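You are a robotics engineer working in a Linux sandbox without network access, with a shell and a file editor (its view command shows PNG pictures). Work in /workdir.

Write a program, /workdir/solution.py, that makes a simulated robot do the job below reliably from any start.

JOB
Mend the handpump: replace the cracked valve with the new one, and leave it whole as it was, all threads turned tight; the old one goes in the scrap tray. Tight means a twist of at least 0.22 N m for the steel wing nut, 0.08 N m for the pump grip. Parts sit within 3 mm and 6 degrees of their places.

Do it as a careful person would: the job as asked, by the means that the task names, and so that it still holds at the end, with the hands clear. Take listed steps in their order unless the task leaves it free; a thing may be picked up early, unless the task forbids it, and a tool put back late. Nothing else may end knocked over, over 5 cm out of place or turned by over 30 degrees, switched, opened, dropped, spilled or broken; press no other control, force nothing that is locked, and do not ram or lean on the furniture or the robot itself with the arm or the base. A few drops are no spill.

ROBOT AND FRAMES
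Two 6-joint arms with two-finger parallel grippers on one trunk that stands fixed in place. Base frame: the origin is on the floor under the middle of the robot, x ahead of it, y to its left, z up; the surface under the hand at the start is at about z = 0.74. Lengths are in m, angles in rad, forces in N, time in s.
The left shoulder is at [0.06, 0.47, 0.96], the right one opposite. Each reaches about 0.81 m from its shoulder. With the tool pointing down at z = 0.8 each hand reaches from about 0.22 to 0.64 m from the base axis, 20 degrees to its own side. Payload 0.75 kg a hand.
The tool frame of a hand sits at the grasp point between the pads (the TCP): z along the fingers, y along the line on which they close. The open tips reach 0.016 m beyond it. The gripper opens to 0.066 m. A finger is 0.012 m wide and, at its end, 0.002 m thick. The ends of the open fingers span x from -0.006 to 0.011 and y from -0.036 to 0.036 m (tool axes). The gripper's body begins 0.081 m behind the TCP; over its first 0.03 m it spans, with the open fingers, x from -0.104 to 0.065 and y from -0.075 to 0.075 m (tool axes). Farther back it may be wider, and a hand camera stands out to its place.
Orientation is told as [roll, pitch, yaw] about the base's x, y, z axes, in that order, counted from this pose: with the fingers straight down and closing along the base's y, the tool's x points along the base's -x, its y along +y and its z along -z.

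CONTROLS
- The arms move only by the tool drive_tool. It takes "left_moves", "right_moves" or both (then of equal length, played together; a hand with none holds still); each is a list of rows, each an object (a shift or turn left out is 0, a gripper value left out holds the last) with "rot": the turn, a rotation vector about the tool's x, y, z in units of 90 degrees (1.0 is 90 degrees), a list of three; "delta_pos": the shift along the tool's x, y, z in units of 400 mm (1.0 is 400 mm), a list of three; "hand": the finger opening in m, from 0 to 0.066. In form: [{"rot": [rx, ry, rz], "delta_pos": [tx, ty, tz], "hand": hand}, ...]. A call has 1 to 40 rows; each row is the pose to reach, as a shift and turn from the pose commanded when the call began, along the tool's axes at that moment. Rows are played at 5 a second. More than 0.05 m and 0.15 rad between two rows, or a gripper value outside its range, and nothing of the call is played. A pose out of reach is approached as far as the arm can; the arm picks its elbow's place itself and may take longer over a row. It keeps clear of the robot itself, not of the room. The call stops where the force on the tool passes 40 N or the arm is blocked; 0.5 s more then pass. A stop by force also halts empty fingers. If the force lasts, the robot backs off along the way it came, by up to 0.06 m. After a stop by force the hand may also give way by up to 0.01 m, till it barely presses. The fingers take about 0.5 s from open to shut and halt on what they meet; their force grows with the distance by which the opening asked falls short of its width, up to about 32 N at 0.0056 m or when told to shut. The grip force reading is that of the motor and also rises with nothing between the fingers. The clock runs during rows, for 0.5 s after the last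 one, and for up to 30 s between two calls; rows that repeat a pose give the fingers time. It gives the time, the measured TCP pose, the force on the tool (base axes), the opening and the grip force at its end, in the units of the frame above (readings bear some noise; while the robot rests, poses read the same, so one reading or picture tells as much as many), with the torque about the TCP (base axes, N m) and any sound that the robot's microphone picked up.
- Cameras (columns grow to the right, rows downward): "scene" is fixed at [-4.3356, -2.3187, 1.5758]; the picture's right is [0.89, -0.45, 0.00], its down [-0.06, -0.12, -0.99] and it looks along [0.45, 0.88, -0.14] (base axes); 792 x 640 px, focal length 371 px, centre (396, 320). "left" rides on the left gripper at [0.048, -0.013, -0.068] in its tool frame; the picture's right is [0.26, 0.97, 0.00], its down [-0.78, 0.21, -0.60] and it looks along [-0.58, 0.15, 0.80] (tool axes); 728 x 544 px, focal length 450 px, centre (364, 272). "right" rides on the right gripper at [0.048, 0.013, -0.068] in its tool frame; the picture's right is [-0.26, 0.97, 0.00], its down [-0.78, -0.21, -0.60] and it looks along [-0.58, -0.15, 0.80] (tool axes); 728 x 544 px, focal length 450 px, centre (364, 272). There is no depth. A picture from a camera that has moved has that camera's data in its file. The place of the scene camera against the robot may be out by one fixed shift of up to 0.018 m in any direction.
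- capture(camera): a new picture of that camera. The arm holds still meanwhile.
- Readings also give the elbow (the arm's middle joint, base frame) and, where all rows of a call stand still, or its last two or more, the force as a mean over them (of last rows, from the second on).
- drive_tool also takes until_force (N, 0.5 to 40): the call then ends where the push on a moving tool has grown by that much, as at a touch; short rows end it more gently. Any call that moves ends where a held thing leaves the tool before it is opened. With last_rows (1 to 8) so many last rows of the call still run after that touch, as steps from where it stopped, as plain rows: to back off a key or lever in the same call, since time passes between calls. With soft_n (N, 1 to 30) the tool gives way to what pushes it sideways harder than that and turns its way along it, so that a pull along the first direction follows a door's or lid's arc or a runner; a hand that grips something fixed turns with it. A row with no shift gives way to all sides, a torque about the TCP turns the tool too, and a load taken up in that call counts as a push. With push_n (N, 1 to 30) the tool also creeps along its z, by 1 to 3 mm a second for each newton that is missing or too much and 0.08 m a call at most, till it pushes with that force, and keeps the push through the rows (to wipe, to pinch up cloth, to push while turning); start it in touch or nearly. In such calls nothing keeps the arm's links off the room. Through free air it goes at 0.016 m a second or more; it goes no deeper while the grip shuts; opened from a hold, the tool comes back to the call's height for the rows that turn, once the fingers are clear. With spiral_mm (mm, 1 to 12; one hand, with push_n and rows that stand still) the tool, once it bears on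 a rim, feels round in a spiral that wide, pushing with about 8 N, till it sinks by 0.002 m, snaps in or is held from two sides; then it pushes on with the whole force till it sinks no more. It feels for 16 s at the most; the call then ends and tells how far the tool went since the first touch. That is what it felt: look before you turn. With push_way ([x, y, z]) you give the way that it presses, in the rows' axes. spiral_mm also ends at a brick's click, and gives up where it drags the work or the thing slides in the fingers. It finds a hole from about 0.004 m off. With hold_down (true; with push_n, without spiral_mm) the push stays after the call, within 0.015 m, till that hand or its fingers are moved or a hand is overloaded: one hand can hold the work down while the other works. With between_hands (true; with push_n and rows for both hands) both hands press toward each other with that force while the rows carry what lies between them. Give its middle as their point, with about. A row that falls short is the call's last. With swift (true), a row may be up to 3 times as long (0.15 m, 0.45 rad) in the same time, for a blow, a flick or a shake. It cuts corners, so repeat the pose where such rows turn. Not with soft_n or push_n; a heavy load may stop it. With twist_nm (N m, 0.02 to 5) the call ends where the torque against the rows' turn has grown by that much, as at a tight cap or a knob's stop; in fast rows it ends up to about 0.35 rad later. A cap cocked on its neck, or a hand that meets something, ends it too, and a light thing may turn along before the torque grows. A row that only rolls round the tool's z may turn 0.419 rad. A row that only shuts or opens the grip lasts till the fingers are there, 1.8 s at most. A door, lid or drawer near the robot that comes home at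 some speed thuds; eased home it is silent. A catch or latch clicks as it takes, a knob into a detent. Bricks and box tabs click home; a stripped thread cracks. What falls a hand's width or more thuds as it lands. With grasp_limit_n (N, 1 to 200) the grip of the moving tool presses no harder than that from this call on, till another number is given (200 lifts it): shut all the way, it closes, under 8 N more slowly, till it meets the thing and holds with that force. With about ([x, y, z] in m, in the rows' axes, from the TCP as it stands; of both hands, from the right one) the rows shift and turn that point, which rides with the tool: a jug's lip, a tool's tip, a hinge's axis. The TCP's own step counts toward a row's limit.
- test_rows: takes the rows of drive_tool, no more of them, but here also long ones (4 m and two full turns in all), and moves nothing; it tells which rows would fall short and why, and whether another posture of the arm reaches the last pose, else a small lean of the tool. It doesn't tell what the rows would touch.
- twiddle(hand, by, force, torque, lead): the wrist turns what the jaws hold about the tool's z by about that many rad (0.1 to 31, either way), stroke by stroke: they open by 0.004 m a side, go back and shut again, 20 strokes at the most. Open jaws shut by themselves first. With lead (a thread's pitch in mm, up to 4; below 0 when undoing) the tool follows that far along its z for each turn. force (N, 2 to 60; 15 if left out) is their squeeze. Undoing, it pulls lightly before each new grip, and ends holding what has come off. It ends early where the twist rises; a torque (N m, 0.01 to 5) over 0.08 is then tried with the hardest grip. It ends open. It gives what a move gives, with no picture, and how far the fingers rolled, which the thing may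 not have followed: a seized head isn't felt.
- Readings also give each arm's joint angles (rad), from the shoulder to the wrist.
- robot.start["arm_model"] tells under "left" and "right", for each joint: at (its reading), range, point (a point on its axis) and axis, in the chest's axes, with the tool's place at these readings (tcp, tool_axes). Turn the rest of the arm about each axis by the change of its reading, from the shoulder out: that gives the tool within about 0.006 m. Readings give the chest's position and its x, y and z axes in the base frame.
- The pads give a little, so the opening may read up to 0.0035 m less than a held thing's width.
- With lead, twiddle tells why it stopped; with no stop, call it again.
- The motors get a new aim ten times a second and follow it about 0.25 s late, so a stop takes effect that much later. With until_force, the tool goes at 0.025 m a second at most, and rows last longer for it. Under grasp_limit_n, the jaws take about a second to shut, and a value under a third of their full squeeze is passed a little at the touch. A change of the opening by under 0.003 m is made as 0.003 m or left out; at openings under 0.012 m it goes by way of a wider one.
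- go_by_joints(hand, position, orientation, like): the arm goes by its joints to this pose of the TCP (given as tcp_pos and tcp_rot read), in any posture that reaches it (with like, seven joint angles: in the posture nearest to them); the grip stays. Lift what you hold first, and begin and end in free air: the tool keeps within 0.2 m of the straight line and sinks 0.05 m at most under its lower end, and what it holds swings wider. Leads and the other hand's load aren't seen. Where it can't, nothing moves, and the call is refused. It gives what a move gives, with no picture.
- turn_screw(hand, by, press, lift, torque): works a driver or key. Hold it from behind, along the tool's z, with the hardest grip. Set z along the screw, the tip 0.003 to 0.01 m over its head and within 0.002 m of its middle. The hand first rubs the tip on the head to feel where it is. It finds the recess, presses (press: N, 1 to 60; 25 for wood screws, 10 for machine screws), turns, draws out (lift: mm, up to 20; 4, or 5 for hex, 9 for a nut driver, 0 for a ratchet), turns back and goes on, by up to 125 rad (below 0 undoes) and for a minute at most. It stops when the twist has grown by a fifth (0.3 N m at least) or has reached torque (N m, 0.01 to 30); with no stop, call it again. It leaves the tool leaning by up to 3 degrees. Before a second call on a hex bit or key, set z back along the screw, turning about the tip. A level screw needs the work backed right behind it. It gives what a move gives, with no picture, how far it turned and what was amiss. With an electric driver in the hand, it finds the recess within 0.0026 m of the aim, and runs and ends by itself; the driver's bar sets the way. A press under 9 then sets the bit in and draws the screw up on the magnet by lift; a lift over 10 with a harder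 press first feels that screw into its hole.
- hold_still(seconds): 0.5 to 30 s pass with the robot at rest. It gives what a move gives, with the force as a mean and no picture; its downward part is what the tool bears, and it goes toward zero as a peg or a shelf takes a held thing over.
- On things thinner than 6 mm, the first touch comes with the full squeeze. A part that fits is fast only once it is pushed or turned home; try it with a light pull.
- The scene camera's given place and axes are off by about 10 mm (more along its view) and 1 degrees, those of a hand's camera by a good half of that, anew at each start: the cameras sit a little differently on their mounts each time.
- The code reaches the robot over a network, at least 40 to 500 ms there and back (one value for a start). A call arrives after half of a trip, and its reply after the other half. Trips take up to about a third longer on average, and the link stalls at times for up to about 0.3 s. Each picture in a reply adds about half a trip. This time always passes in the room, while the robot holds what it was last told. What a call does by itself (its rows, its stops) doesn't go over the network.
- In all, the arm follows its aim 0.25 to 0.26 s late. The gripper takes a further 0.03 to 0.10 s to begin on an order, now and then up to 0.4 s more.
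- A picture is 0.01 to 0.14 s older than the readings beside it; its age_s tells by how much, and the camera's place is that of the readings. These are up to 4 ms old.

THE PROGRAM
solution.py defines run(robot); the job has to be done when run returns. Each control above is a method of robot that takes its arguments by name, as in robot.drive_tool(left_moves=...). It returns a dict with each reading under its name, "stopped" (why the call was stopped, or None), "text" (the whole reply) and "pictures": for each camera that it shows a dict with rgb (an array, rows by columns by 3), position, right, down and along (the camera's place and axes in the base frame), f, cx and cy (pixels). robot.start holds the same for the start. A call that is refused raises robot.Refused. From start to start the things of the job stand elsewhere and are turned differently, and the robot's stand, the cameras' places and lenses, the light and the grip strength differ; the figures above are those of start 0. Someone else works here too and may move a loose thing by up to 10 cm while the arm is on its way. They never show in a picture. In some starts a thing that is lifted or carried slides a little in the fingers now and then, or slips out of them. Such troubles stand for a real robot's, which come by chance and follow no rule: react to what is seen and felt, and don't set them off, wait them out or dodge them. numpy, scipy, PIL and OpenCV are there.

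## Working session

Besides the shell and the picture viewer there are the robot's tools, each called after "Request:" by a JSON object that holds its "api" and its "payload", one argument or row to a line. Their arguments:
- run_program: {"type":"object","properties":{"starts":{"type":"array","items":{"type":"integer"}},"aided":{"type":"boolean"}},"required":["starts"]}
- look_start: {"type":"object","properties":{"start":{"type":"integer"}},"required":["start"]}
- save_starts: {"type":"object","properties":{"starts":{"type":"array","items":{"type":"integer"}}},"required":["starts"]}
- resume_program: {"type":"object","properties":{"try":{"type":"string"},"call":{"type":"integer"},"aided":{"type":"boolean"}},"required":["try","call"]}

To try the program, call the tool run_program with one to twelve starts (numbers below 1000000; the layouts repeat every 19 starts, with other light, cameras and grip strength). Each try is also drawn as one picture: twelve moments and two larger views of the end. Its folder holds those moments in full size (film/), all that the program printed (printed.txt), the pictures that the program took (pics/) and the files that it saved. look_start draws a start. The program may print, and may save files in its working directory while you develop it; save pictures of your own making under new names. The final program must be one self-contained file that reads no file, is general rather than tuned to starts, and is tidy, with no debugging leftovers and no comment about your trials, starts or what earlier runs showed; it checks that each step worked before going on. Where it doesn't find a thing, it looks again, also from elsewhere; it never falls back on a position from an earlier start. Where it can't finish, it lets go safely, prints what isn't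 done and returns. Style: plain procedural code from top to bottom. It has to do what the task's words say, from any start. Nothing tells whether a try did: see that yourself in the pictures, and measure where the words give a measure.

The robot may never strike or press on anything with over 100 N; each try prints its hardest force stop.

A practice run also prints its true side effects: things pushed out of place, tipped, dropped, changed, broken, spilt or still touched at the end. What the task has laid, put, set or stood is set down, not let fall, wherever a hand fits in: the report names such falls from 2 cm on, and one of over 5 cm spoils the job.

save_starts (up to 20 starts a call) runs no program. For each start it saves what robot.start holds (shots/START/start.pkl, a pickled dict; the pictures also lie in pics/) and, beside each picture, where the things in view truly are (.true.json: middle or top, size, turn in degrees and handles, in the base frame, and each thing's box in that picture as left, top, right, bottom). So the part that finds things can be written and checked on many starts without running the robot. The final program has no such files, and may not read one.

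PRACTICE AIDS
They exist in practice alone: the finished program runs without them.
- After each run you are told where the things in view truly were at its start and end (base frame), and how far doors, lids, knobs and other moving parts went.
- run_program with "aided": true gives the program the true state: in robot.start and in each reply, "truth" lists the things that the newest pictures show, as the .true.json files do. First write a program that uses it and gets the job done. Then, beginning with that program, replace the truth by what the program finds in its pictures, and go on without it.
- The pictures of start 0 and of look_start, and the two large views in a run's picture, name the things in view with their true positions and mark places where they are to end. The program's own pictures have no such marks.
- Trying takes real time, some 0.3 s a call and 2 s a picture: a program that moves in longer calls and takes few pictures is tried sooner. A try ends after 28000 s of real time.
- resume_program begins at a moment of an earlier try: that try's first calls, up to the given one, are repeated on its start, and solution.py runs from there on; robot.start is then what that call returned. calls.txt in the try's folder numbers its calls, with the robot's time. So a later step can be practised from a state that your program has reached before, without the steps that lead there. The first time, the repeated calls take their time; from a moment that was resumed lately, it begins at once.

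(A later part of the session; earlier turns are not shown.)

```bash
cd /workdir/runs/007_start4; grep -v '^   \.' log.txt; tail -32 log.txt | cut -c1-150; tail -32 calls.txt | head -3
```

```text
picture 1 left t=5.6
picture 2 left t=7.4
mount 1.0 226 [-3.16 -2.63  9.15]
mount 0.9841269841269841 248 [-3.16 -2.63  9.  ]
picture 3 left t=11.2
sight 0.78 493 off [ 1.11 -1.94 -1.56] 4.91
picture 4 left t=14.4
sight 0.81 558 off [-4.48 -2.32 -0.59] 0.36
picture 5 left t=18.8
sight 0.79 607 off [1.33 1.4  0.27] 0.14
picture 6 left t=27.2
sight 0.83 633 off [-0.03  0.36  0.14] 0.16
picture 7 left t=32.1
sight 0.83 579 off [-0.27  0.67  0.56] 0.09
picture 8 left t=35.4
sight 0.83 513 off [0.34 0.42 0.66] 0.15
picture 9 left t=42.5
sight 0.76 428 off [-0.77 -0.51  0.18] 0.17
picture 10 left t=47.2
sight 0.82 582 off [-0.93  0.2  -0.02] 0.1
offsets [ 0.01  0.18 -0.07 -4.63  0.72  3.84] [ 0.01  0.3  -0.11 -1.16  0.36  0.96  0.59 -0.28 -0.14  0.02 -0.04  0.02  0.9   0.49 -0.02  1.4  -0.31  0.14]
settle True
settle True
settle True
picture 11 left t=66.9
sight 0.7 146 off [-0.64  0.1   1.1 ] 0.25
sight 0.83 513 off [0.34 0.42 0.66] 0.15
   . l t=42.5 n=29 p=[-67.81 -85.75 267.84] gap=66.0 F=[-2.7  3.4 -1.9] T=[-0.04 -0.02 -0.02] lag=[ 0.48 -0.45 -0.88 -0.17 -0.2   0.59]  
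picture 9 left t=42.5
sight 0.76 428 off [-0.77 -0.51  0.18] 0.17
   . l t=47.2 n=17 p=[-100.27   17.22  262.75] gap=66.0 F=[ 3.2 -2.1  0.8] T=[ 0.03 -0.01  0.02] lag=[-0.16 -1.13 -0.34 -0.05  0.2  -0.32]  
picture 10 left t=47.2
sight 0.82 582 off [-0.93  0.2  -0.02] 0.1
offsets [ 0.01  0.18 -0.07 -4.63  0.72  3.84] [ 0.01  0.3  -0.11 -1.16  0.36  0.96  0.59 -0.28 -0.14  0.02 -0.04  0.02  0.9   0.49 -0.02  1.4  -0.31  
   . l t=49.9 n=6 p=[ -0.79  58.84 259.33] gap=66.0 F=[-4.   0.5 -0.6] T=[-0.04 -0.04 -0.04] lag=[-0.57 -0.29 -1.32  0.07  0.44  0.33]  
   . l t=50.8 n=1 p=[  0.57  60.16 260.07] gap=66.0 F=[-4.2  0.8 -1.6] T=[ 0.   -0.01  0.03] lag=[-0.38 -0.6  -0.82  0.01 -0.02 -0.17]  
   . l t=51.7 n=1 p=[  2.09  60.55 259.81] gap=66.0 F=[ 4.6  0.  -0.3] T=[-0.01 -0.02  0.  ] lag=[ 0.1  -1.59 -0.04 -0.18 -0.07 -0.19]  
   . l t=52.5 n=1 p=[  1.24  61.6  259.24] gap=66.0 F=[ 5.7 -1.   1.1] T=[-0.03 -0.03  0.01] lag=[ 0.23 -1.72  0.02  0.03 -0.06 -0.2 ]  
   . l t=53.4 n=1 p=[ -0.66  60.65 259.26] gap=66.0 F=[5.5 0.2 0.5] T=[0.01 0.06 0.01] lag=[ 0.21 -1.53 -0.37  0.31  0.13 -0.23]  
   . l t=54.3 n=1 p=[ -1.59  59.97 259.11] gap=66.0 F=[-1.9 -0.6 -0.6] T=[ 0.01 -0.03  0.01] lag=[ 0.15 -0.69 -1.12  0.29  0.25 -0.27]  
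   . l t=55.3 n=1 p=[ -0.33  59.31 261.12] gap=66.0 F=[-2.8 -0.6 -0.7] T=[0.05 0.04 0.02] lag=[-0.29 -0.59 -1.03  0.26  0.19 -0.22]  
   . l t=56.1 n=1 p=[ -0.26  59.26 261.38] gap=66.0 F=[-4.6  0.4 -0.8] T=[ 0.01 -0.02  0.05] lag=[-0.36 -0.47 -1.    0.25  0.18 -0.22]  
   . l t=57.0 n=1 p=[  0.32  59.13 261.17] gap=66.0 F=[-1.  -0.2  1.4] T=[0.03 0.04 0.02] lag=[-0.41 -0.42 -0.44  0.22  0.08 -0.2 ]  
   . l t=57.9 n=1 p=[ -0.07  60.23 259.76] gap=66.0 F=[-2.4  0.1 -1.1] T=[-0.05 -0.06  0.02] lag=[-0.35 -0.54 -0.35 -0.01 -0.13  0.29]  
settle True
   . l t=59.5 n=4 p=[  0.36  60.34 231.19] gap=66.0 F=[1.1 0.2 1.5] T=[ 0.04  0.01 -0.04] lag=[ 0.37 -0.36 -0.09 -0.18 -0.16  0.43]  
   . l t=60.3 n=1 p=[  0.17  60.34 230.23] gap=66.0 F=[ 0.2 -0.1  1.9] T=[ 0.03  0.05 -0.07] lag=[ 0.43 -0.29 -0.2  -0.19  0.02  0.47]  
settle True
   . l t=61.7 n=3 p=[  0.47  60.12 220.45] gap=66.0 F=[0.5 0.4 2.2] T=[ 0.03  0.06 -0.01] lag=[ 0.36 -0.45 -0.11 -0.2  -0.09  0.44]  
   . l t=62.5 n=1 p=[  0.58  60.57 220.14] gap=66.0 F=[-0.3  0.1  0.9] T=[-0.04  0.01 -0.05] lag=[ 0.31 -0.46 -0.09  0.09 -0.04  0.2 ]  
   . l t=63.4 n=1 p=[ -0.04  59.16 219.74] gap=66.0 F=[0.1 0.5 0.9] T=[ 0.01 -0.06  0.07] lag=[ 0.3  -0.52 -0.08  0.09  0.07 -0.46]  
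   . l t=64.3 n=1 p=[ -1.17  60.2  218.36] gap=66.0 F=[4.9 0.1 0. ] T=[0.03 0.07 0.04] lag=[ 0.3  -1.3  -0.34 -0.    0.09 -0.14]  
   . l t=65.2 n=1 p=[ -1.91  60.19 218.52] gap=66.0 F=[-0.5  0.  -1.6] T=[ 0.03 -0.04 -0.02] lag=[-0.11 -1.32 -1.    0.22 -0.12  0.47]  
   . l t=66.0 n=1 p=[ -0.35  58.76 219.36] gap=66.0 F=[-0.4 -0.4 -1.5] T=[ 0.01  0.01 -0.08] lag=[-0.15 -1.32 -1.03 -0.08 -0.12  0.2 ]  
   . l t=66.9 n=1 p=[ -0.08  59.69 220.28] gap=66.0 F=[-0.7  0.2 -1.6] T=[-0.04  0.    0.06] lag=[-0.19 -1.33 -0.89 -0.2  -0.16 -0.26]  
settle True
picture 11 left t=66.9
sight 0.7 146 off [-0.64  0.1   1.1 ] 0.25
13 18.8 s drive_tool
14 19.0 s capture
15 27.2 s drive_tool
```

```bash
cd /workdir; ls; ls dev runs; wc -l dev/*.py; cat dev/mk.sh; cat dev/p00_head.py dev/p10_math.py dev/p20_solids.py dev/p25_parts.py
```

```text
dev
pics
runs
shots
solution.py
start0
v
dev:
ba.py
ba0.npy
ba0.py
dev_hooks.py
e1.py
e2.py
e3.py
fing0.py
fing1.py
kerr.py
kerr2.py
kin0.py
lib0.py
mk.sh
model0.py
p00_head.py
p10_math.py
p20_solids.py
p25_parts.py
p30_fit.py
p40_arm.py
p50_calib.py
pump1.pkl
pump1.py
pump2.pkl
pump2.py
rect0.py
vis.py
x1.py

runs:
002_start1
003_start4
004_start0
004_start2
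004_start4
004_start6
005_start0
005_start1
006_start0
006_start4
007_start4
   51 dev/ba.py
   30 dev/ba0.py
   21 dev/dev_hooks.py
   23 dev/e1.py
   40 dev/e2.py
   21 dev/e3.py
   26 dev/fing0.py
   33 dev/fing1.py
   13 dev/kerr.py
   31 dev/kerr2.py
   25 dev/kin0.py
   55 dev/lib0.py
   34 dev/model0.py
    5 dev/p00_head.py
   54 dev/p10_math.py
  121 dev/p20_solids.py
   63 dev/p25_parts.py
  118 dev/p30_fit.py
  208 dev/p40_arm.py
  107 dev/p50_calib.py
   45 dev/pump1.py
   13 dev/pump2.py
   23 dev/rect0.py
   24 dev/vis.py
   22 dev/x1.py
 1206 total
#!/bin/bash
cd /workdir/dev; cat p00_head.py p10_math.py p20_solids.py p25_parts.py p30_fit.py p40_arm.py p50_calib.py $(ls p6*.py p7*.py 2>/dev/null) dev_hooks.py "$@" > ../solution.py
import cv2
import numpy as np
from scipy.optimize import least_squares
from scipy.spatial.transform import Rotation

# ---------------------------------------------------------------- poses

UP = np.array([0.0, 0.0, 1.0])
FINGERS_DOWN = np.diag([-1.0, 1.0, -1.0])


def turn(vector):
    return cv2.Rodrigues(np.array(vector, float))[0]


def turn_vector(matrix):
    return Rotation.from_matrix(matrix).as_rotvec()


def pose(place=(0, 0, 0), axes=None):
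    out = np.eye(4)
    out[:3, 3] = place
    if axes is not None:
        out[:3, :3] = axes
    return out


def inverse(frame):
    return pose(-frame[:3, :3].T @ frame[:3, 3], frame[:3, :3].T)


def apply(frame, points):
    return np.asarray(points, float) @ frame[:3, :3].T + frame[:3, 3]


def about(pivot, vector, shift=(0, 0, 0)):
    """The motion that turns round a pivot and then shifts."""
    axes = turn(vector)
    pivot = np.asarray(pivot, float)
    return pose(pivot - axes @ pivot + shift, axes)


def unit(vector):
    vector = np.asarray(vector, float)
    return vector / np.maximum(np.linalg.norm(vector, axis=-1, keepdims=True), 1e-12)


def wrap(angle, period=2 * np.pi):
    return (angle + period / 2) % period - period / 2


def heading(vector):
    return np.arctan2(vector[1], vector[0])


def tilt_of(frame):
    return np.arccos(np.clip(frame[2, 2], -1, 1))


# ---------------------------------------------------------------- shapes and how they look

TINTS = {  # (blue minus red, green excess), both as shares of the brightness
    "blue": (0.30, 0.0), "wood": (-0.27, 0.02), "board": (-0.27, 0.02), "steel": (0.0, 0.0),
    "white": (-0.08, 0.0), "brass": (-0.36, 0.08), "red": (-0.45, -0.17),
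    "leather": (-0.34, -0.03), "black": (-0.03, 0.0), "room": (-0.10, 0.02),
}
STUFFS = list(TINTS)
TINT_TABLE = np.array(list(TINTS.values()))


def frustum(low, high, stuff, frame=None, edges=True):
    """The convex solid between two level outlines (anticlockwise, corner for corner)."""
    low, high = np.array(low, float), np.array(high, float)
    low_next, high_next = np.roll(low, -1, axis=0), np.roll(high, -1, axis=0)
    out = unit(np.cross(low_next - low, high - low))
    return dict(normals=np.vstack([out, UP, -UP]), offsets=np.r_[(out * low).sum(1), high[0, 2], -low[0, 2]],
                starts=np.vstack([low, high, low]), ends=np.vstack([low_next, high_next, high]),
                stuff=STUFFS.index(stuff), frame=np.eye(4) if frame is None else frame, edges=edges)


def prism(outline, low, high, stuff, frame=None, edges=True):
    return frustum([(x, y, low) for x, y in outline], [(x, y, high) for x, y in outline], stuff, frame, edges)


def block(low, high, stuff, frame=None, edges=True):
    outline = [(low[0], low[1]), (high[0], low[1]), (high[0], high[1]), (low[0], high[1])]
    return prism(outline, low[2], high[2], stuff, frame, edges)


def drum(start, end, radius, stuff, bore=0.0, edges=True):
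    """A cylinder, or a tube, between two points."""
    start, end = np.array(start, float), np.array(end, float)
    z = unit(end - start)
    x = unit(np.cross([0.0, 1.0, 0.0] if abs(z[1]) < 0.9 else [1.0, 0.0, 0.0], z))
    return dict(radius=radius, bore=bore, length=np.linalg.norm(end - start), stuff=STUFFS.index(stuff),
                frame=pose(start, np.c_[x, np.cross(z, x), z]), edges=edges)


def post(y, low, high, radius, stuff, bore=0.0, edges=True):
    return drum((0, y, low), (0, y, high), radius, stuff, bore, edges)


def rounded(corners, radii):
    """An outline with its corners rounded off."""
    corners = np.array(corners, float)
    out = []
    for i, (corner, radius) in enumerate(zip(corners, np.broadcast_to(radii, len(corners)))):
        back, on = unit(corners[i - 1] - corner), unit(corners[(i + 1) % len(corners)] - corner)
        half = np.arccos(back @ on) / 2
        centre = corner + unit(back + on) * radius / np.sin(half)
        first = heading(corner + back * radius / np.tan(half) - centre)
        for angle in first + np.linspace(0, np.pi - 2 * half, 4):
            out.append(centre + radius * np.array([np.cos(angle), np.sin(angle)]))
    return out


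def moved(solids, frame, edges=True):
    """The same solids in another place; without edges they only hide what lies behind them."""
    return [dict(solid, frame=frame @ solid["frame"], edges=solid["edges"] and edges) for solid in solids]


def span_in_circle(origin, rays, radius):
    a = np.maximum(rays[:, 0] ** 2 + rays[:, 1] ** 2, 1e-12)
    b = rays[:, :2] @ origin[:2]
    root = b * b - a * (origin[:2] @ origin[:2] - radius ** 2)
    half = np.sqrt(np.maximum(root, 0))
    return np.where(root > 0, (-b - half) / a, np.inf), np.where(root > 0, (-b + half) / a, -np.inf)


def cast(solids, eye, rays):
    """For each ray from the eye: how far it goes, and which solid stops it (-1 for none)."""
    depth, index = np.full(len(rays), np.inf), np.full(len(rays), -1)
    for i, solid in enumerate(solids):
        origin = apply(inverse(solid["frame"]), eye)
        local = rays @ solid["frame"][:3, :3]
        if "radius" in solid:
            along = np.where(np.abs(local[:, 2]) < 1e-9, 1e-9, local[:, 2])
            one, two = -origin[2] / along, (solid["length"] - origin[2]) / along
            enter, leave = span_in_circle(origin, local, solid["radius"])
            enter, leave = np.maximum(enter, np.minimum(one, two)), np.minimum(leave, np.maximum(one, two))
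            if solid["bore"]:
                hole_in, hole_out = span_in_circle(origin, local, solid["bore"])
                enter = np.where((hole_in <= enter) & (enter < hole_out), hole_out, enter)
        else:
            rate = local @ solid["normals"].T
            reach = (solid["offsets"] - solid["normals"] @ origin) / np.where(np.abs(rate) < 1e-9, 1e-9, rate)
            enter = np.where(rate < 0, reach, -np.inf).max(1)
            leave = np.where(rate < 0, np.inf, reach).min(1)
        hit = (enter < leave) & (enter > 0) & (enter < depth)
        depth[hit], index[hit] = enter[hit], i
    return depth, index


def outline_points(solid, eye, pitch):
    """Points along a solid's edges and contours as seen from the eye, with their directions."""
    origin = apply(inverse(solid["frame"]), eye)
    points, tangents = [], []
    if "radius" in solid:
        starts, ends = [], []
        for radius in (solid["radius"], solid["bore"]):
            if radius:
                angle = np.linspace(0, 2 * np.pi, max(12, int(2 * np.pi * radius / pitch)), endpoint=False)
                ring = np.c_[np.cos(angle), np.sin(angle), 0 * angle]
                for z in (0.0, solid["length"]):
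                    points.append(radius * ring + z * UP)
                    tangents.append(np.cross(UP, ring))
        away = np.hypot(origin[0], origin[1])
        if away > solid["radius"]:
            for angle in heading(origin) + np.array([-1, 1]) * np.arccos(solid["radius"] / away):
                starts.append(solid["radius"] * np.array([np.cos(angle), np.sin(angle), 0]))
                ends.append(starts[-1] + solid["length"] * UP)
    else:
        starts, ends = solid["starts"], solid["ends"]
    for start, end in zip(starts, ends):
        count = max(1, int(np.linalg.norm(end - start) / pitch))
        points.append(start + (np.arange(count)[:, None] + 0.5) / count * (end - start))
        tangents.append(np.tile(unit(end - start), (count, 1)))
    return apply(solid["frame"], np.vstack(points)), np.vstack(tangents) @ solid["frame"][:3, :3].T


# ---------------------------------------------------------------- the parts
# The pump's frame: origin on the bench under the barrel, z up, the spout towards -x.

ROD_Y = 0.06
ROD_TOP = 0.174
COVER_TOP = 0.162
BENCH = [block((-1.5, -1.5, -0.02), (1.5, 1.5, 0), "wood", edges=False)]
BASE = [
    block((-0.0595, -0.0995, 0), (0.0595, 0.0995, 0.016), "board"),
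    block((-0.0107, -0.1214, 0), (0.0107, 0.1214, 0.004), "steel"),
    prism(rounded([(0.0469, 0), (0.015, 0.0774), (-0.015, 0.0774), (-0.0469, 0), (-0.015, -0.0774),
                   (0.015, -0.0774)], [0.045, 0.009, 0.009] * 2), 0.016, 0.035, "blue"),
    drum((0.03, 0, 0.025), (0.095, 0, 0.025), 0.008, "brass", edges=False),
    post(ROD_Y, 0.035, ROD_TOP, 0.0037, "steel"),
    post(-ROD_Y, 0.035, ROD_TOP, 0.0037, "steel"),
]
BARREL = [post(0, 0.035, 0.125, 0.029, "white")]
HEAD = [
    post(0, 0.118, 0.153, 0.0338, "blue"),
    post(ROD_Y, 0.129, 0.153, 0.0108, "blue"),
    post(-ROD_Y, 0.129, 0.153, 0.0108, "blue"),
    block((-0.005, -ROD_Y, 0.129), (0.005, ROD_Y, 0.153), "blue"),
    drum((-0.062, 0, 0.139), (-0.03, 0, 0.139), 0.0088, "blue"),
    drum((-0.062, 0, 0.139), (-0.074, 0, 0.127), 0.0088, "blue"),
]
COVER = [
    block((-0.0219, -0.074, 0.153), (0.0219, 0.074, COVER_TOP), "blue"),
    prism([(0.0338, -0.013), (0.0338, 0.013), (0.0219, 0.026), (-0.0219, 0.026), (-0.0338, 0.013),
           (-0.0338, -0.013), (-0.0219, -0.026), (0.0219, -0.026)], 0.153, COVER_TOP, "blue"),
    post(0, COVER_TOP, 0.174, 0.0107, "brass"),
]
PLUNGER = [
    post(0, COVER_TOP, 0.2, 0.0047, "steel"),
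    post(0, 0.192, 0.21, 0.0087, "brass"),
    drum((-0.0425, 0, 0.214), (0.0425, 0, 0.214), 0.0108, "red"),
]
STACK = BARREL + HEAD + COVER + PLUNGER

# A wing nut's frame: origin in the middle of its underside, the wings along y.
WING_PLANE = pose(axes=np.array([[0.0, 0, 1], [1, 0, 0], [0, 1, 0]]))
WING = np.array([(0.0075, 0.004), (0.018, 0.007), (0.021, 0.015), (0.02, 0.0205), (0.012, 0.0215)])
NUT = [post(0, 0, 0.012, 0.0088, "steel"), prism(WING, -0.0018, 0.0018, "steel", WING_PLANE),
       prism(WING[::-1] * [-1, 1], -0.0018, 0.0018, "steel", WING_PLANE)]


def fingers(gap):
    """Both fingers, in the tool's frame."""
    def section(back, side):
        xs = (-0.0019 - 0.36 * back, 0.008 + 0.199 * back)
        ys = sorted([side * (gap / 2 + 0.1 * back), side * (gap / 2 + 0.0017 + 0.448 * back)])
        return [(xs[i], ys[j], FINGER_END - back) for i, j in ((0, 0), (1, 0), (1, 1), (0, 1))]

    solids = []
    for side in (-1, 1):
        solids += [frustum(section(0.052, side), section(0, side), "black"),
                   frustum(section(0.09, side), section(0.052, side), "black", edges=False),
                   drum((0.015, side * (gap / 2 + 0.005), -0.056), (0.015, side * (gap / 2 + 0.032), -0.056),
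                        0.019, "black", edges=False)]
    return solids


FINGER_END = 0.0165
```

```bash
cd /workdir; cat dev/p30_fit.py dev/p40_arm.py
```

```text
# ---------------------------------------------------------------- fitting shapes to a picture

def prepare(picture):
    """A picture with the layers that the edge search works on."""
    rgb = np.asarray(picture["rgb"], np.float32)
    soft = cv2.GaussianBlur(rgb, (0, 0), 1.0)
    total = soft.sum(2) + 24
    tint = np.dstack([(soft[..., 2] - soft[..., 0]) / total,
                      (soft[..., 1] - (soft[..., 0] + soft[..., 2]) / 2) / total, np.log(total)])
    return dict(rgb=cv2.GaussianBlur(rgb, (0, 0), 0.6), tint=tint, f=float(picture["f"]),
                centre=np.array([picture["cx"], picture["cy"]], float) - 0.5,
                size=np.array(rgb.shape[1::-1]))


def project(view, camera, points):
    local = apply(inverse(camera), points)
    return view["centre"] + view["f"] * local[..., :2] / np.maximum(local[..., 2:], 1e-4)


def rays_through(view, camera, pixels):
    pixels = np.asarray(pixels, float).reshape(-1, 2)
    return unit(np.c_[(pixels - view["centre"]) / view["f"], np.ones(len(pixels))]) @ camera[:3, :3].T


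def stuff_along(solids, eye, rays):
    """The stuff that each ray meets first, with its distance."""
    depth, index = cast(solids, eye, rays)
    return np.array([solid["stuff"] for solid in solids] + [STUFFS.index("room")])[index], depth


def visible_edges(view, solids, camera, spacing):
    """Edge points in view that part two different stuffs."""
    eye = camera[:3, 3]
    found = [outline_points(solid, eye, spacing * max(np.linalg.norm(solid["frame"][:3, 3] - eye), 0.05) / view["f"])
             for solid in solids if solid["edges"]]
    points, tangents = np.vstack([f[0] for f in found]), np.vstack([f[1] for f in found])
    pixels = project(view, camera, points)
    along = project(view, camera, points + 1e-4 * tangents) - pixels
    keep = ((pixels > 4) & (pixels < view["size"] - 5)).all(1) & ((points - eye) @ camera[:3, 2] > 0.02)
    points, pixels, along = points[keep], pixels[keep], unit(along[keep])
    distance = np.linalg.norm(points - eye, axis=1)
    keep = cast(solids, eye, unit(points - eye))[0] > distance - 0.0008
    points, pixels, normals = points[keep], pixels[keep], along[keep][:, ::-1] * [1, -1]
    beside = np.vstack([pixels + step * normals for step in (-2.5, -0.6, 0.6, 2.5)])
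    stuffs = stuff_along(solids, eye, rays_through(view, camera, beside))[0].reshape(4, -1)
    keep = (stuffs[0] == stuffs[1]) & (stuffs[2] == stuffs[3]) & (stuffs[1] != stuffs[2])
    return points[keep], pixels[keep], normals[keep], stuffs[1, keep], stuffs[2, keep]


def profiles(layer, pixels, normals, steps):
    """A layer's values across each edge point, averaged a little along the edge."""
    total = 0
    for aside in (-1.5, 0.0, 1.5):
        spots = (pixels + aside * normals[:, ::-1] * [1, -1])[:, None] + steps[None, :, None] * normals[:, None]
        total = total + cv2.remap(layer, spots.astype(np.float32), None, cv2.INTER_LINEAR,
                                  borderMode=cv2.BORDER_REPLICATE)
    return total / 3


def search_edges(view, pixels, normals, before, after, reach):
    """How far along its normal each edge lies in the picture, and how clear it is (0 to 1)."""
    steps = np.arange(-reach - 2, reach + 2.1, 1.0)
    tint = profiles(view["tint"], pixels, normals, steps)
    change = tint[:, 4:] - tint[:, :-4]
    wanted = TINT_TABLE[after] - TINT_TABLE[before]
    size = np.linalg.norm(wanted, axis=1, keepdims=True)
    by_tint = (change[..., :2] * unit(wanted)[:, None]).sum(2) / np.maximum(0.6 * size, 0.05)
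    by_light = np.abs(change[..., 2]) / 0.35
    score = np.where(size > 0.14, by_tint, 0.6 * by_light + 0.5 * np.clip(by_tint, -1, 1) * (size > 0.04))
    darker = 1.0 * (before == STUFFS.index("black")) - (after == STUFFS.index("black"))
    score = np.where(darker[:, None] != 0, darker[:, None] * change[..., 2] / 0.6, score)
    peak = np.ones(score.shape, bool)
    peak[:, 1:-1] = (score[:, 1:-1] >= score[:, :-2]) & (score[:, 1:-1] >= score[:, 2:])
    rank = np.minimum(score, 1.0) * peak * (1 - 0.5 * np.abs(steps[2:-2]) / (reach + 1))
    best = rank.argmax(1)
    offset, clear = steps[2:-2][best], np.clip(score[np.arange(len(best)), best], 0, 1)
    fine = np.arange(-3.0, 3.1, 0.5)
    colour = profiles(view["rgb"], pixels + offset[:, None] * normals, normals, fine)
    slope = ((colour[:, 2:] - colour[:, :-2]) ** 2).sum(2) ** 2 + 1e-6
    offset = offset + (slope * fine[1:-1]).sum(1) / slope.sum(1)
    return offset, np.where(clear > 0.25, clear, 0.0)


def fit(view, solids, camera, pivot, spread, reaches=(10, 5, 3), behind=(), spacing=5.0):
    """Move the solids till their edges lie on the picture's.

    The solids and the camera are given in one frame. The solids may turn round the pivot and
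    shift, by about `spread` (three turns, three shifts); those in `behind` stay where they are.
    Returns the motion, the share of edge points that match, their number and the covariance.
    """
    pivot = np.asarray(pivot, float)
    prior = 1 / np.asarray(spread, float) ** 2
    state, share, count, information = np.zeros(6), 0.0, 0, np.diag(prior)
    fixed = moved(behind, np.eye(4), edges=False)
    for reach in reaches:
        motion = about(pivot, state[:3], state[3:])
        points, pixels, normals, before, after = visible_edges(
            view, moved(solids, motion) + fixed, camera, spacing * (1.6 if reach > 6 else 1.0))
        if len(points) < 8:
            return motion, 0.0, 0, np.diag(1 / prior)
        offset, clear = search_edges(view, pixels, normals, before, after, reach)
        goal = (pixels * normals).sum(1) + offset
        points = apply(inverse(motion), points)
        for width in np.maximum(reach * np.array([1.0, 0.7, 0.5, 0.35, 0.25, 0.2]), 0.7):
            now = apply(about(pivot, state[:3], state[3:]), points)
            local = apply(inverse(camera), now)
            miss = goal - (project(view, camera, now) * normals).sum(1)
            rate = view["f"] / local[:, 2:] * np.c_[normals, -(normals * local[:, :2]).sum(1) / local[:, 2]]
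            rate = rate @ camera[:3, :3].T
            jacobian = np.c_[np.cross(now - pivot - state[3:], rate), rate]
            weight = clear / (1 + (miss / width) ** 2) ** 2 / max(width, 1.5) ** 2
            information = (jacobian.T * weight) @ jacobian + np.diag(prior)
            state = state + np.linalg.solve(information, jacobian.T @ (weight * miss) - prior * state)
        good = (clear > 0) & (np.abs(miss) < 1.5)
        share, count = good.mean(), int(good.sum())
    return about(pivot, state[:3], state[3:]), share, count, np.linalg.inv(information)


# ---------------------------------------------------------------- the arms
# Poses of the hands are in the pump's frame. Each arm keeps what turns its readings into such
# poses: the offsets of its joints, the place of its base and the place of its camera on the hand.

UPPER_ARM = np.array([0.05955, 0.0, 0.3])
FOREARM, HAND_LENGTH = 0.3, 0.2
WRIST_TO_TOOL = np.array([[0.0, 0, 1], [0, 1, 0], [-1, 0, 0]])
JOINT_LOW = np.array([-3.0, -1.7, 0.36, -2.95, -1.75, -2.95])
JOINT_HIGH = np.array([3.0, 1.17, 2.95, 2.95, 2.12, 2.95])
OPEN = 0.066


class Trouble(Exception):
    """A step that could not be done."""


def new_arm(robot, side):
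    left = 1 if side == "left" else -1
    arm = dict(robot=robot, side=side, shoulder=np.array([0.06, 0.47 * left, 0.96]),
               signs=np.array([-left, 1, 1, -left, 1, -left]), offsets=np.zeros(6), base=np.eye(4),
               sightings=[], way=np.zeros(6), load=0.0, grip=OPEN)
    read(arm, robot.start)
    picture = robot.start["pictures"][side]
    left_handed, _, right_handed = np.linalg.svd(np.array([picture[k] for k in ("right", "down", "along")]).T)
    arm["mount"] = inverse(chain(arm, arm["joints"])[0]) @ pose(picture["position"], left_handed @ right_handed)
    anchor(arm)
    return arm


def chain(arm, joints):
    """The tool's pose for these joint angles, with a point on each joint's axis and its direction."""
    q = joints * arm["signs"]
    upper = turn([0, 0, q[0]]) @ turn([0, q[1], 0])
    fore = upper @ turn([0, q[2] - np.pi / 2, 0]) @ turn([q[3], 0, 0])
    hand = fore @ turn([0, q[4], 0]) @ turn([q[5], 0, 0])
    elbow = arm["shoulder"] + upper @ UPPER_ARM
    wrist = elbow + FOREARM * fore[:, 0]
    points = np.array([arm["shoulder"], arm["shoulder"], elbow, wrist, wrist, wrist])
    axes = np.array([UP, upper[:, 1], upper[:, 1], fore[:, 0], fore[:, 1], hand[:, 0]]) * arm["signs"][:, None]
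    return pose(wrist + HAND_LENGTH * hand[:, 0], hand @ WRIST_TO_TOOL), points, axes


def jacobian_of(arm, joints):
    tool, points, axes = chain(arm, joints)
    return np.vstack([np.cross(axes, tool[:3, 3] - points).T, axes.T])


def hand_at(arm, joints=None):
    """Where the hand truly is."""
    return arm["base"] @ chain(arm, (arm["joints"] if joints is None else joints) + arm["offsets"])[0]


def joints_for(arm, hand):
    """The joint readings that put the hand at this pose, or None if it is out of reach."""
    tool = inverse(arm["base"]) @ hand
    wrist = tool[:3, 3] - HAND_LENGTH * tool[:3, 2] - arm["shoulder"]
    reach, upper, bend = np.linalg.norm(wrist), np.linalg.norm(UPPER_ARM), np.arctan2(UPPER_ARM[0], UPPER_ARM[2])
    if not 0.1 < reach < upper + FOREARM:
        return None
    lift = np.arccos(wrist[2] / reach) - np.arccos((upper ** 2 + reach ** 2 - FOREARM ** 2) / (2 * upper * reach)) - bend
    fold = np.pi - np.arccos((upper ** 2 + FOREARM ** 2 - reach ** 2) / (2 * upper * FOREARM)) + bend
    rest = (turn([0, 0, heading(wrist)]) @ turn([0, lift + fold - np.pi / 2, 0])).T @ tool[:3, :3] @ WRIST_TO_TOOL.T
    joints = np.array([heading(wrist), lift, fold, np.arctan2(rest[1, 0], -rest[2, 0]),
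                       np.arccos(np.clip(rest[0, 0], -1, 1)), np.arctan2(rest[0, 1], rest[0, 2])])
    joints = joints * arm["signs"] - arm["offsets"]
    return joints if (joints > JOINT_LOW).all() and (joints < JOINT_HIGH).all() and joints[4] > 0.2 else None


def read(arm, reply):
    """Take in a reply; the tool's pose refines the rounded joint angles."""
    side = arm["side"]
    joints = np.delete(np.array(reply[side + "_joint angles"], float), 2)
    tool = chain(arm, joints)[0]
    axes = Rotation.from_euler("xyz", reply[side + "_tcp_rot"]).as_matrix() @ FINGERS_DOWN
    weights = np.array([4.0, 4, 4, 1, 1, 1])
    miss = weights * np.r_[reply[side + "_tcp_pos"] - tool[:3, 3], turn_vector(axes @ tool[:3, :3].T)]
    rates = weights[:, None] * jacobian_of(arm, joints)
    arm["joints"] = joints + np.linalg.solve(rates.T @ rates + np.eye(6), rates.T @ miss)
    arm["gap"] = reply[side + "_finger_gap"]
    arm["force"] = np.array(reply[side + "_ft_force"], float)
    arm["torque"] = np.array(reply[side + "_wrist_torque"], float)
    arm["reply"] = reply  #dev


def lag_of(arm, joints, way):
    """How far the command must lead the joints, against their weight and their friction."""
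    tool, points, axes = chain(arm, joints)
    lever = lambda place: (np.cross(place - points, -UP) * axes).sum(1)
    weight = lever(points[3] + 0.08 * tool[:3, 2]) + arm["load"] * lever(tool[:3, 3])
    weight[1] += 0.4 * lever(points[2])[1]
    friction = np.array([0.3, 0.22 + 0.8 * abs(weight[1]), 0.38, 0.17, 0.12, 0.38])
    return np.radians(way * friction - np.array([0, 2.15, 1.9, 4.0, 4.5, 0]) * weight)


def anchor(arm):
    """Command the pose that the arm is in, so that the commanded pose is known."""
    arm["way"] = np.zeros(6)
    arm["aim"] = np.clip(arm["joints"] + lag_of(arm, arm["joints"], arm["way"]), JOINT_LOW - 0.05, JOINT_HIGH + 0.05)
    tool = chain(arm, arm["aim"])[0]
    read(arm, arm["robot"].go_by_joints(
        hand=arm["side"], position=tool[:3, 3].tolist(), like=np.insert(arm["aim"], 2, 0.0).tolist(),
        orientation=Rotation.from_matrix(tool[:3, :3] @ FINGERS_DOWN).as_euler("xyz").tolist()))


def send(arm, aims, grips=None, **options):
    """Play commanded joint angles as rows. Tells whether all of them were played."""
    grips = [arm["grip"]] * len(aims) if grips is None else grips
    for first in range(0, len(aims), 40):
        start = inverse(chain(arm, arm["aim"])[0])
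        rows = []
        for aim, grip in zip(aims[first:first + 40], grips[first:first + 40]):
            step = start @ chain(arm, aim)[0]
            rows.append(dict(delta_pos=(step[:3, 3] / 0.4).tolist(),
                             rot=(turn_vector(step[:3, :3]) / (np.pi / 2)).tolist(), hand=float(grip)))
            arm["aim"], arm["grip"] = aim, grip
        reply = arm["robot"].drive_tool(**{arm["side"] + "_moves": rows}, **options)
        read(arm, reply)
        trace(arm, len(rows))  #dev
        if reply["stopped"] or "out of reach" in reply["text"]:
            anchor(arm)
            return False
    return True


def follow(arm, path, lead=None):
    """The commands that take the joints along a path."""
    aims, last = [], arm.get("goal", arm["joints"])
    for joints in path:
        moving = np.abs(joints - last) > 2e-4
        arm["way"] = np.where(moving, np.sign(joints - last), arm["way"])
        aims.append(joints + lag_of(arm, joints, arm["way"]) + (0 if lead is None else lead))
        last = joints
    return aims


def between(start, end, share):
    return pose(start[:3, 3] + share * (end[:3, 3] - start[:3, 3]),
                turn(share * turn_vector(end[:3, :3] @ start[:3, :3].T)) @ start[:3, :3])


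def apart(one, other):
    """The distance and the angle between two poses."""
    return np.linalg.norm(one[:3, 3] - other[:3, 3]), np.linalg.norm(turn_vector(one[:3, :3] @ other[:3, :3].T))


def reach_for(arm, hand):
    joints = joints_for(arm, hand)
    if joints is None:
        raise Trouble(f"the {arm['side']} arm cannot reach {np.round(hand[:3, 3], 3)}")
    return joints


def eased(count):
    share = np.arange(1, count + 1) / count
    return share - np.sin(2 * np.pi * share) / (4 * np.pi)


def travel(arm, hand, pace=1.0):
    """Go through free air, joint by joint."""
    start, end = arm["joints"], reach_for(arm, hand)
    marks = [hand_at(arm, start + share * (end - start)) for share in np.linspace(0, 1, 9)]
    shift, angle = 8 * np.max([apart(a, b) for a, b in zip(marks, marks[1:])], axis=0)
    count = int(np.ceil(max(shift / 0.024, angle / 0.08, np.abs(end - start).max() / 0.14) / pace)) + 1
    return send(arm, follow(arm, [start + share * (end - start) for share in eased(count)]))


def glide(arm, hand, step=0.01):
    """Go in a straight line."""
    start = hand_at(arm)
    shift, angle = apart(start, hand)
    count = int(np.ceil(max(shift / step, angle / min(6 * step, 0.08)))) + 1
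    return send(arm, follow(arm, [reach_for(arm, between(start, hand, share)) for share in eased(count)]))


def nudge(arm, goal):
    """One correction towards the goal's joint angles, allowing for the slack of a joint that reverses."""
    miss = goal - arm["joints"]
    way = np.where(np.abs(miss) > 0.0008, np.sign(miss), arm["way"])
    slack = lag_of(arm, goal, way) - lag_of(arm, goal, arm["way"])
    arm["way"] = way
    return send(arm, [arm["aim"] + np.clip(np.where(np.abs(miss) > 0.0008, 0.8 * miss, 0) + 0.6 * slack, -0.02, 0.02)])


def settle(arm, hand, within=0.001, tries=10):
    """Correct the hand's pose till it is this near. Tells whether it is."""
    goal = reach_for(arm, hand)
    for _ in range(tries):
        shift, angle = apart(hand_at(arm), hand)
        if shift < within and angle < 8 * within:
            return True
        nudge(arm, goal)
    return apart(hand_at(arm), hand)[0] < within


def set_grip(arm, gap, rows=3, **options):
    return send(arm, [arm["aim"]] * rows, [gap] * rows, **options)


def tool_axes(azimuth, lean, spin=0.0):
    """Fingers down, then leaning towards the azimuth; at no spin they close across that way."""
    return turn([0, 0, azimuth]) @ turn([0, -lean, 0]) @ turn([0, 0, spin]) @ FINGERS_DOWN


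def bearing(arm, place):
    """The azimuth from the arm's shoulder to a place."""
    return heading(np.asarray(place)[:2] - apply(arm["base"], arm["shoulder"])[:2])
```

```bash
cd /workdir; cat dev/p50_calib.py dev/dev_hooks.py dev/x1.py dev/vis.py
```

```text
# ---------------------------------------------------------------- looking, and learning the arms' errors

def look(arm):
    """A new picture from the hand's camera, with where that camera and the fingers are."""
    view = prepare(arm["robot"].capture(camera=arm["side"])["pictures"][arm["side"]])
    view.update(joints=arm["joints"], gap=arm["gap"])
    keep(arm, view)  #dev
    return view


def camera_of(arm, view):
    return hand_at(arm, view["joints"]) @ arm["mount"]


def fingers_in(arm, view, camera):
    return moved(fingers(view["gap"]), camera @ inverse(arm["mount"]), edges=False)


def learn_mount(arm, views):
    """Find the camera's place on the hand from the fingers in its pictures."""
    nominal, results = arm["mount"], []
    for view in views:
        for start in [nominal] + [mount for mount, _ in results]:
            motion, share, count, _ = fit(view, fingers(view["gap"]), start, start[:3, 3], [0.01] * 3 + [0.006] * 3,
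                                          reaches=(60, 30, 12, 5, 3))
            note("mount", share, count, (inverse(motion) @ start - nominal)[:3, 3] * 1000)  #dev
            if share > 0.8 and count > 100:
                results.append((inverse(motion) @ start, count))
                break
    if results:
        arm["mount"] = pose(np.mean([mount[:3, 3] for mount, _ in results], axis=0),
                            Rotation.from_matrix([mount[:3, :3] for mount, _ in results]).mean().as_matrix())
    return len(results)


def blue_of(view):
    return view["tint"][..., 0] > 0.08


def aim_by_blue(view, solids, camera, hiding):
    """Turn the camera so that the model's blue covers the picture's."""
    cell, margin = 8, 14
    columns, rows = view["size"] // cell
    grid = np.dstack(np.meshgrid(np.arange(-margin, columns + margin), np.arange(-margin, rows + margin)))
    rays = rays_through(view, camera, (grid + 0.5) * cell)
    model = stuff_along(solids, camera[:3, 3], rays)[0].reshape(grid.shape[:2]) == STUFFS.index("blue")
    free = cast(hiding, camera[:3, 3], rays)[1].reshape(grid.shape[:2])[margin:-margin, margin:-margin] < 0
    seen = cv2.resize(blue_of(view).astype(np.float32), (int(columns), int(rows)), interpolation=cv2.INTER_AREA)
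    score = cv2.matchTemplate(model.astype(np.float32), ((2 * seen - 1) * free).astype(np.float32), cv2.TM_CCORR)
    shift = (np.array(np.unravel_index(score.argmax(), score.shape))[::-1] - margin) * cell
    rays = rays_through(view, camera, [view["centre"], view["centre"] + shift])
    return pose(camera[:3, 3], turn(np.cross(*rays)) @ camera[:3, :3])


def sight_pump(arm, view, solids, rough=False, hiding=()):
    """Fit the pump in a picture and, if it fits, learn the arm's errors from it."""
    camera = camera_of(arm, view)
    if rough:
        camera = aim_by_blue(view, solids, camera, fingers_in(arm, view, camera))
    motion, share, count, covariance = fit(
        view, solids + BENCH, camera, camera[:3, 3], [0.1] * 3 + [0.02] * 3,
        (24, 16, 8, 4, 3) if rough else (8, 4, 3), fingers_in(arm, view, camera) + list(hiding))
    camera = inverse(motion) @ camera
    note("sight", round(share, 2), count, "off", (camera - camera_of(arm, view))[:3, 3] * 1000, np.degrees(apart(camera, camera_of(arm, view))[1]).round(2))  #dev
    if share < 0.6 or count < 120:
        return False
    _, points, axes = chain(arm, view["joints"])
    place = apply(inverse(arm["base"]), camera[:3, 3])
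    rates = np.vstack([arm["base"][:3, :3] @ axes.T, arm["base"][:3, :3] @ np.cross(axes, place - points).T])
    covariance = 2 * covariance + 0.0005 ** 2 * rates @ rates.T + np.diag([0.0005 ** 2] * 3 + [0.0001 ** 2] * 3)
    arm["sightings"].append((view["joints"], camera, np.linalg.inv(np.linalg.cholesky(covariance))))
    learn_errors(arm)
    return True


def learn_errors(arm):
    """Fit the joints' offsets and the base's place to all sightings of the pump."""
    first = arm.setdefault("first_base", arm["base"])
    mount = arm.setdefault("first_mount", arm["mount"])
    pivot = apply(first, arm["shoulder"])
    spread = np.r_[np.radians([1, 0.6, 0.6, 4, 2, 4]), np.radians([0.5, 0.5, 10]), 0.1, 0.1, 0.01,
                   np.radians([0.1] * 3), [0.0002] * 3]

    def install(values):
        values = values * spread
        arm["offsets"] = values[:6]
        arm["base"] = about(pivot, values[6:9], values[9:12]) @ first
        arm["mount"] = about((0, 0, 0), values[12:15], values[15:]) @ mount

    def misses(values):
        install(values)
        out = [values]
        for joints, camera, weight in arm["sightings"]:
            model = hand_at(arm, joints) @ arm["mount"]
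            miss = weight @ np.r_[turn_vector(model[:3, :3] @ camera[:3, :3].T), (model - camera)[:3, 3]]
            out.append(miss / (1 + miss @ miss / 25) ** 0.25)
        return np.concatenate(out)

    arm["errors"] = least_squares(misses, arm.get("errors", np.zeros(len(spread))), max_nfev=12, xtol=1e-4).x
    install(arm["errors"])


def watching(arm, target, axes, distance):
    """The hand's pose that has the target in the middle of its picture."""
    return pose(target - axes @ (arm["mount"][:3, 3] + distance * arm["mount"][:3, 2]), axes)


import pickle, time
np.set_printoptions(precision=2, suppress=True, linewidth=220)
_LOG = open("log.txt", "w")
_N = [0, 0]
def note(*a):
    print(*a, file=_LOG, flush=True)
def trace(arm, n):
    r = arm["reply"]; h = hand_at(arm)
    extra = [l for l in r["text"].split("\n") if not l.startswith(("left_", "right_", "chest", "time", "left joints", "right joints"))]
    note(f"   . {arm['side'][0]} t={r['time_s']} n={n} p={h[:3,3]*1000} gap={arm['gap']*1000:.1f} F={arm['force']} T={arm['torque']} lag={np.degrees(arm['aim']-arm['joints'])}", r["stopped"] or "", extra or "")
def keep(arm, view):
    _N[0] += 1
    view["n"] = _N[0]
    pickle.dump({**{k: v for k, v in arm.items() if k not in ("robot", "reply", "sightings")}, "time": arm["reply"]["time_s"]}, open(f"view{_N[0]:03d}.pkl", "wb"))
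    note(f"picture {_N[0]} {arm['side']} t={arm['reply']['time_s']}")
def save_arm(arm, name):
    pickle.dump({k: v for k, v in arm.items() if k not in ("robot", "reply")}, open(name, "wb"))
def load_arm(robot, name):
    arm = pickle.load(open(name, "rb")); arm["robot"] = robot
    read(arm, robot.hold_still(seconds=0.5))
    return arm
def calib(robot):
    L=new_arm(robot,'left'); R=new_arm(robot,'right')
    travel(R,pose([.28,-.42,1.1],tool_axes(0,0)))
    Y=[t for t in robot.start['truth'] if t['name']=='pump barrel'][0]['centre'][1]
    travel(L,pose([.33,.3,1.06],tool_axes(-.3,-.25)))
    v=[look(L)]; set_grip(L,.04); v.append(look(L)); set_grip(L,OPEN)
    learn_mount(L,v)
    L['base']=pose([-.49,-Y,-.74])
    b=bearing(L,[0,0])
    for k,(az,lean,spin,d) in enumerate([(0,.1,0,.3),(.6,.1,0,.27),(.6,.75,0,.24),(-.45,.75,0,.24),(-.3,.1,0,.26),(0,.0,-1.0,.25),(0,.1,1.2,.26),(0,0,0,.25)]):
        h=watching(L,np.array([0,0,.12]),tool_axes(b+az,lean,spin),d)
        if joints_for(L,h) is None: note('skip',k); continue
        travel(L,h); sight_pump(L,look(L),BASE+STACK,rough=k<4)
    note('offsets',np.degrees(L['offsets']),L['errors'])
    return L,R
def run(robot):
    L,R=calib(robot)
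    save_arm(L,'L.pkl'); save_arm(R,'R.pkl')
    b=bearing(L,[0,.06])
    for z in (.26,.23,.22):
        h=pose([0,.06,z],tool_axes(0,0)); (travel if z==.26 else glide)(L,h); note('settle',settle(L,h,.0006))
    sight_pump(L,look(L),BASE+STACK)
import json,os
here=os.path.dirname(os.path.abspath(__file__))
for f in ['p00_head.py','p10_math.py','p20_solids.py','p25_parts.py','p30_fit.py','p40_arm.py','p50_calib.py']:
    exec(compile(open(os.path.join(here,f)).read(),f,'exec'))
np.set_printoptions(precision=4, suppress=True, linewidth=170)
def loadpic(path):
    c=json.load(open(path.replace('.png','.json'))); c['rgb']=cv2.imread(path)[...,::-1].copy()
    v=prepare(c); v['raw']=c['rgb']
    A=np.array([c['right'],c['down'],c['along']]).T
    u,_,w=np.linalg.svd(A)
    return v,pose(c['position'],u@w)
def overlay(view,solids,camera,scale=1,reach=3,crop=None,im=None):
    pts,px,n,a,b=visible_edges(view,solids,camera,4)
    off,clear=search_edges(view,px,n,a,b,reach)
    if im is None: im=cv2.resize(view['raw'][...,::-1],None,fx=scale,fy=scale,interpolation=cv2.INTER_CUBIC)
    for p,o,c in zip(px,off,clear):
        col=(0,255,0) if c>0 and abs(o)<1 else (0,255,255) if c>0 else (255,0,255)
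        cv2.circle(im,tuple(int(x) for x in np.round(((p+.5)*scale-.5)*16)),14,col,-1,cv2.LINE_AA,4)
    return im
def sheet(ims,cols,path='/workdir/v/t.png',rot=True,scale=1):
    ims=[cv2.rotate(i,cv2.ROTATE_180) if rot else i for i in ims]
    if scale!=1: ims=[cv2.resize(i,None,fx=scale,fy=scale,interpolation=cv2.INTER_AREA if scale<1 else cv2.INTER_CUBIC) for i in ims]
    while len(ims)%cols: ims.append(ims[0]*0)
    cv2.imwrite(path,np.vstack([np.hstack(ims[i:i+cols]) for i in range(0,len(ims),cols)]))
```

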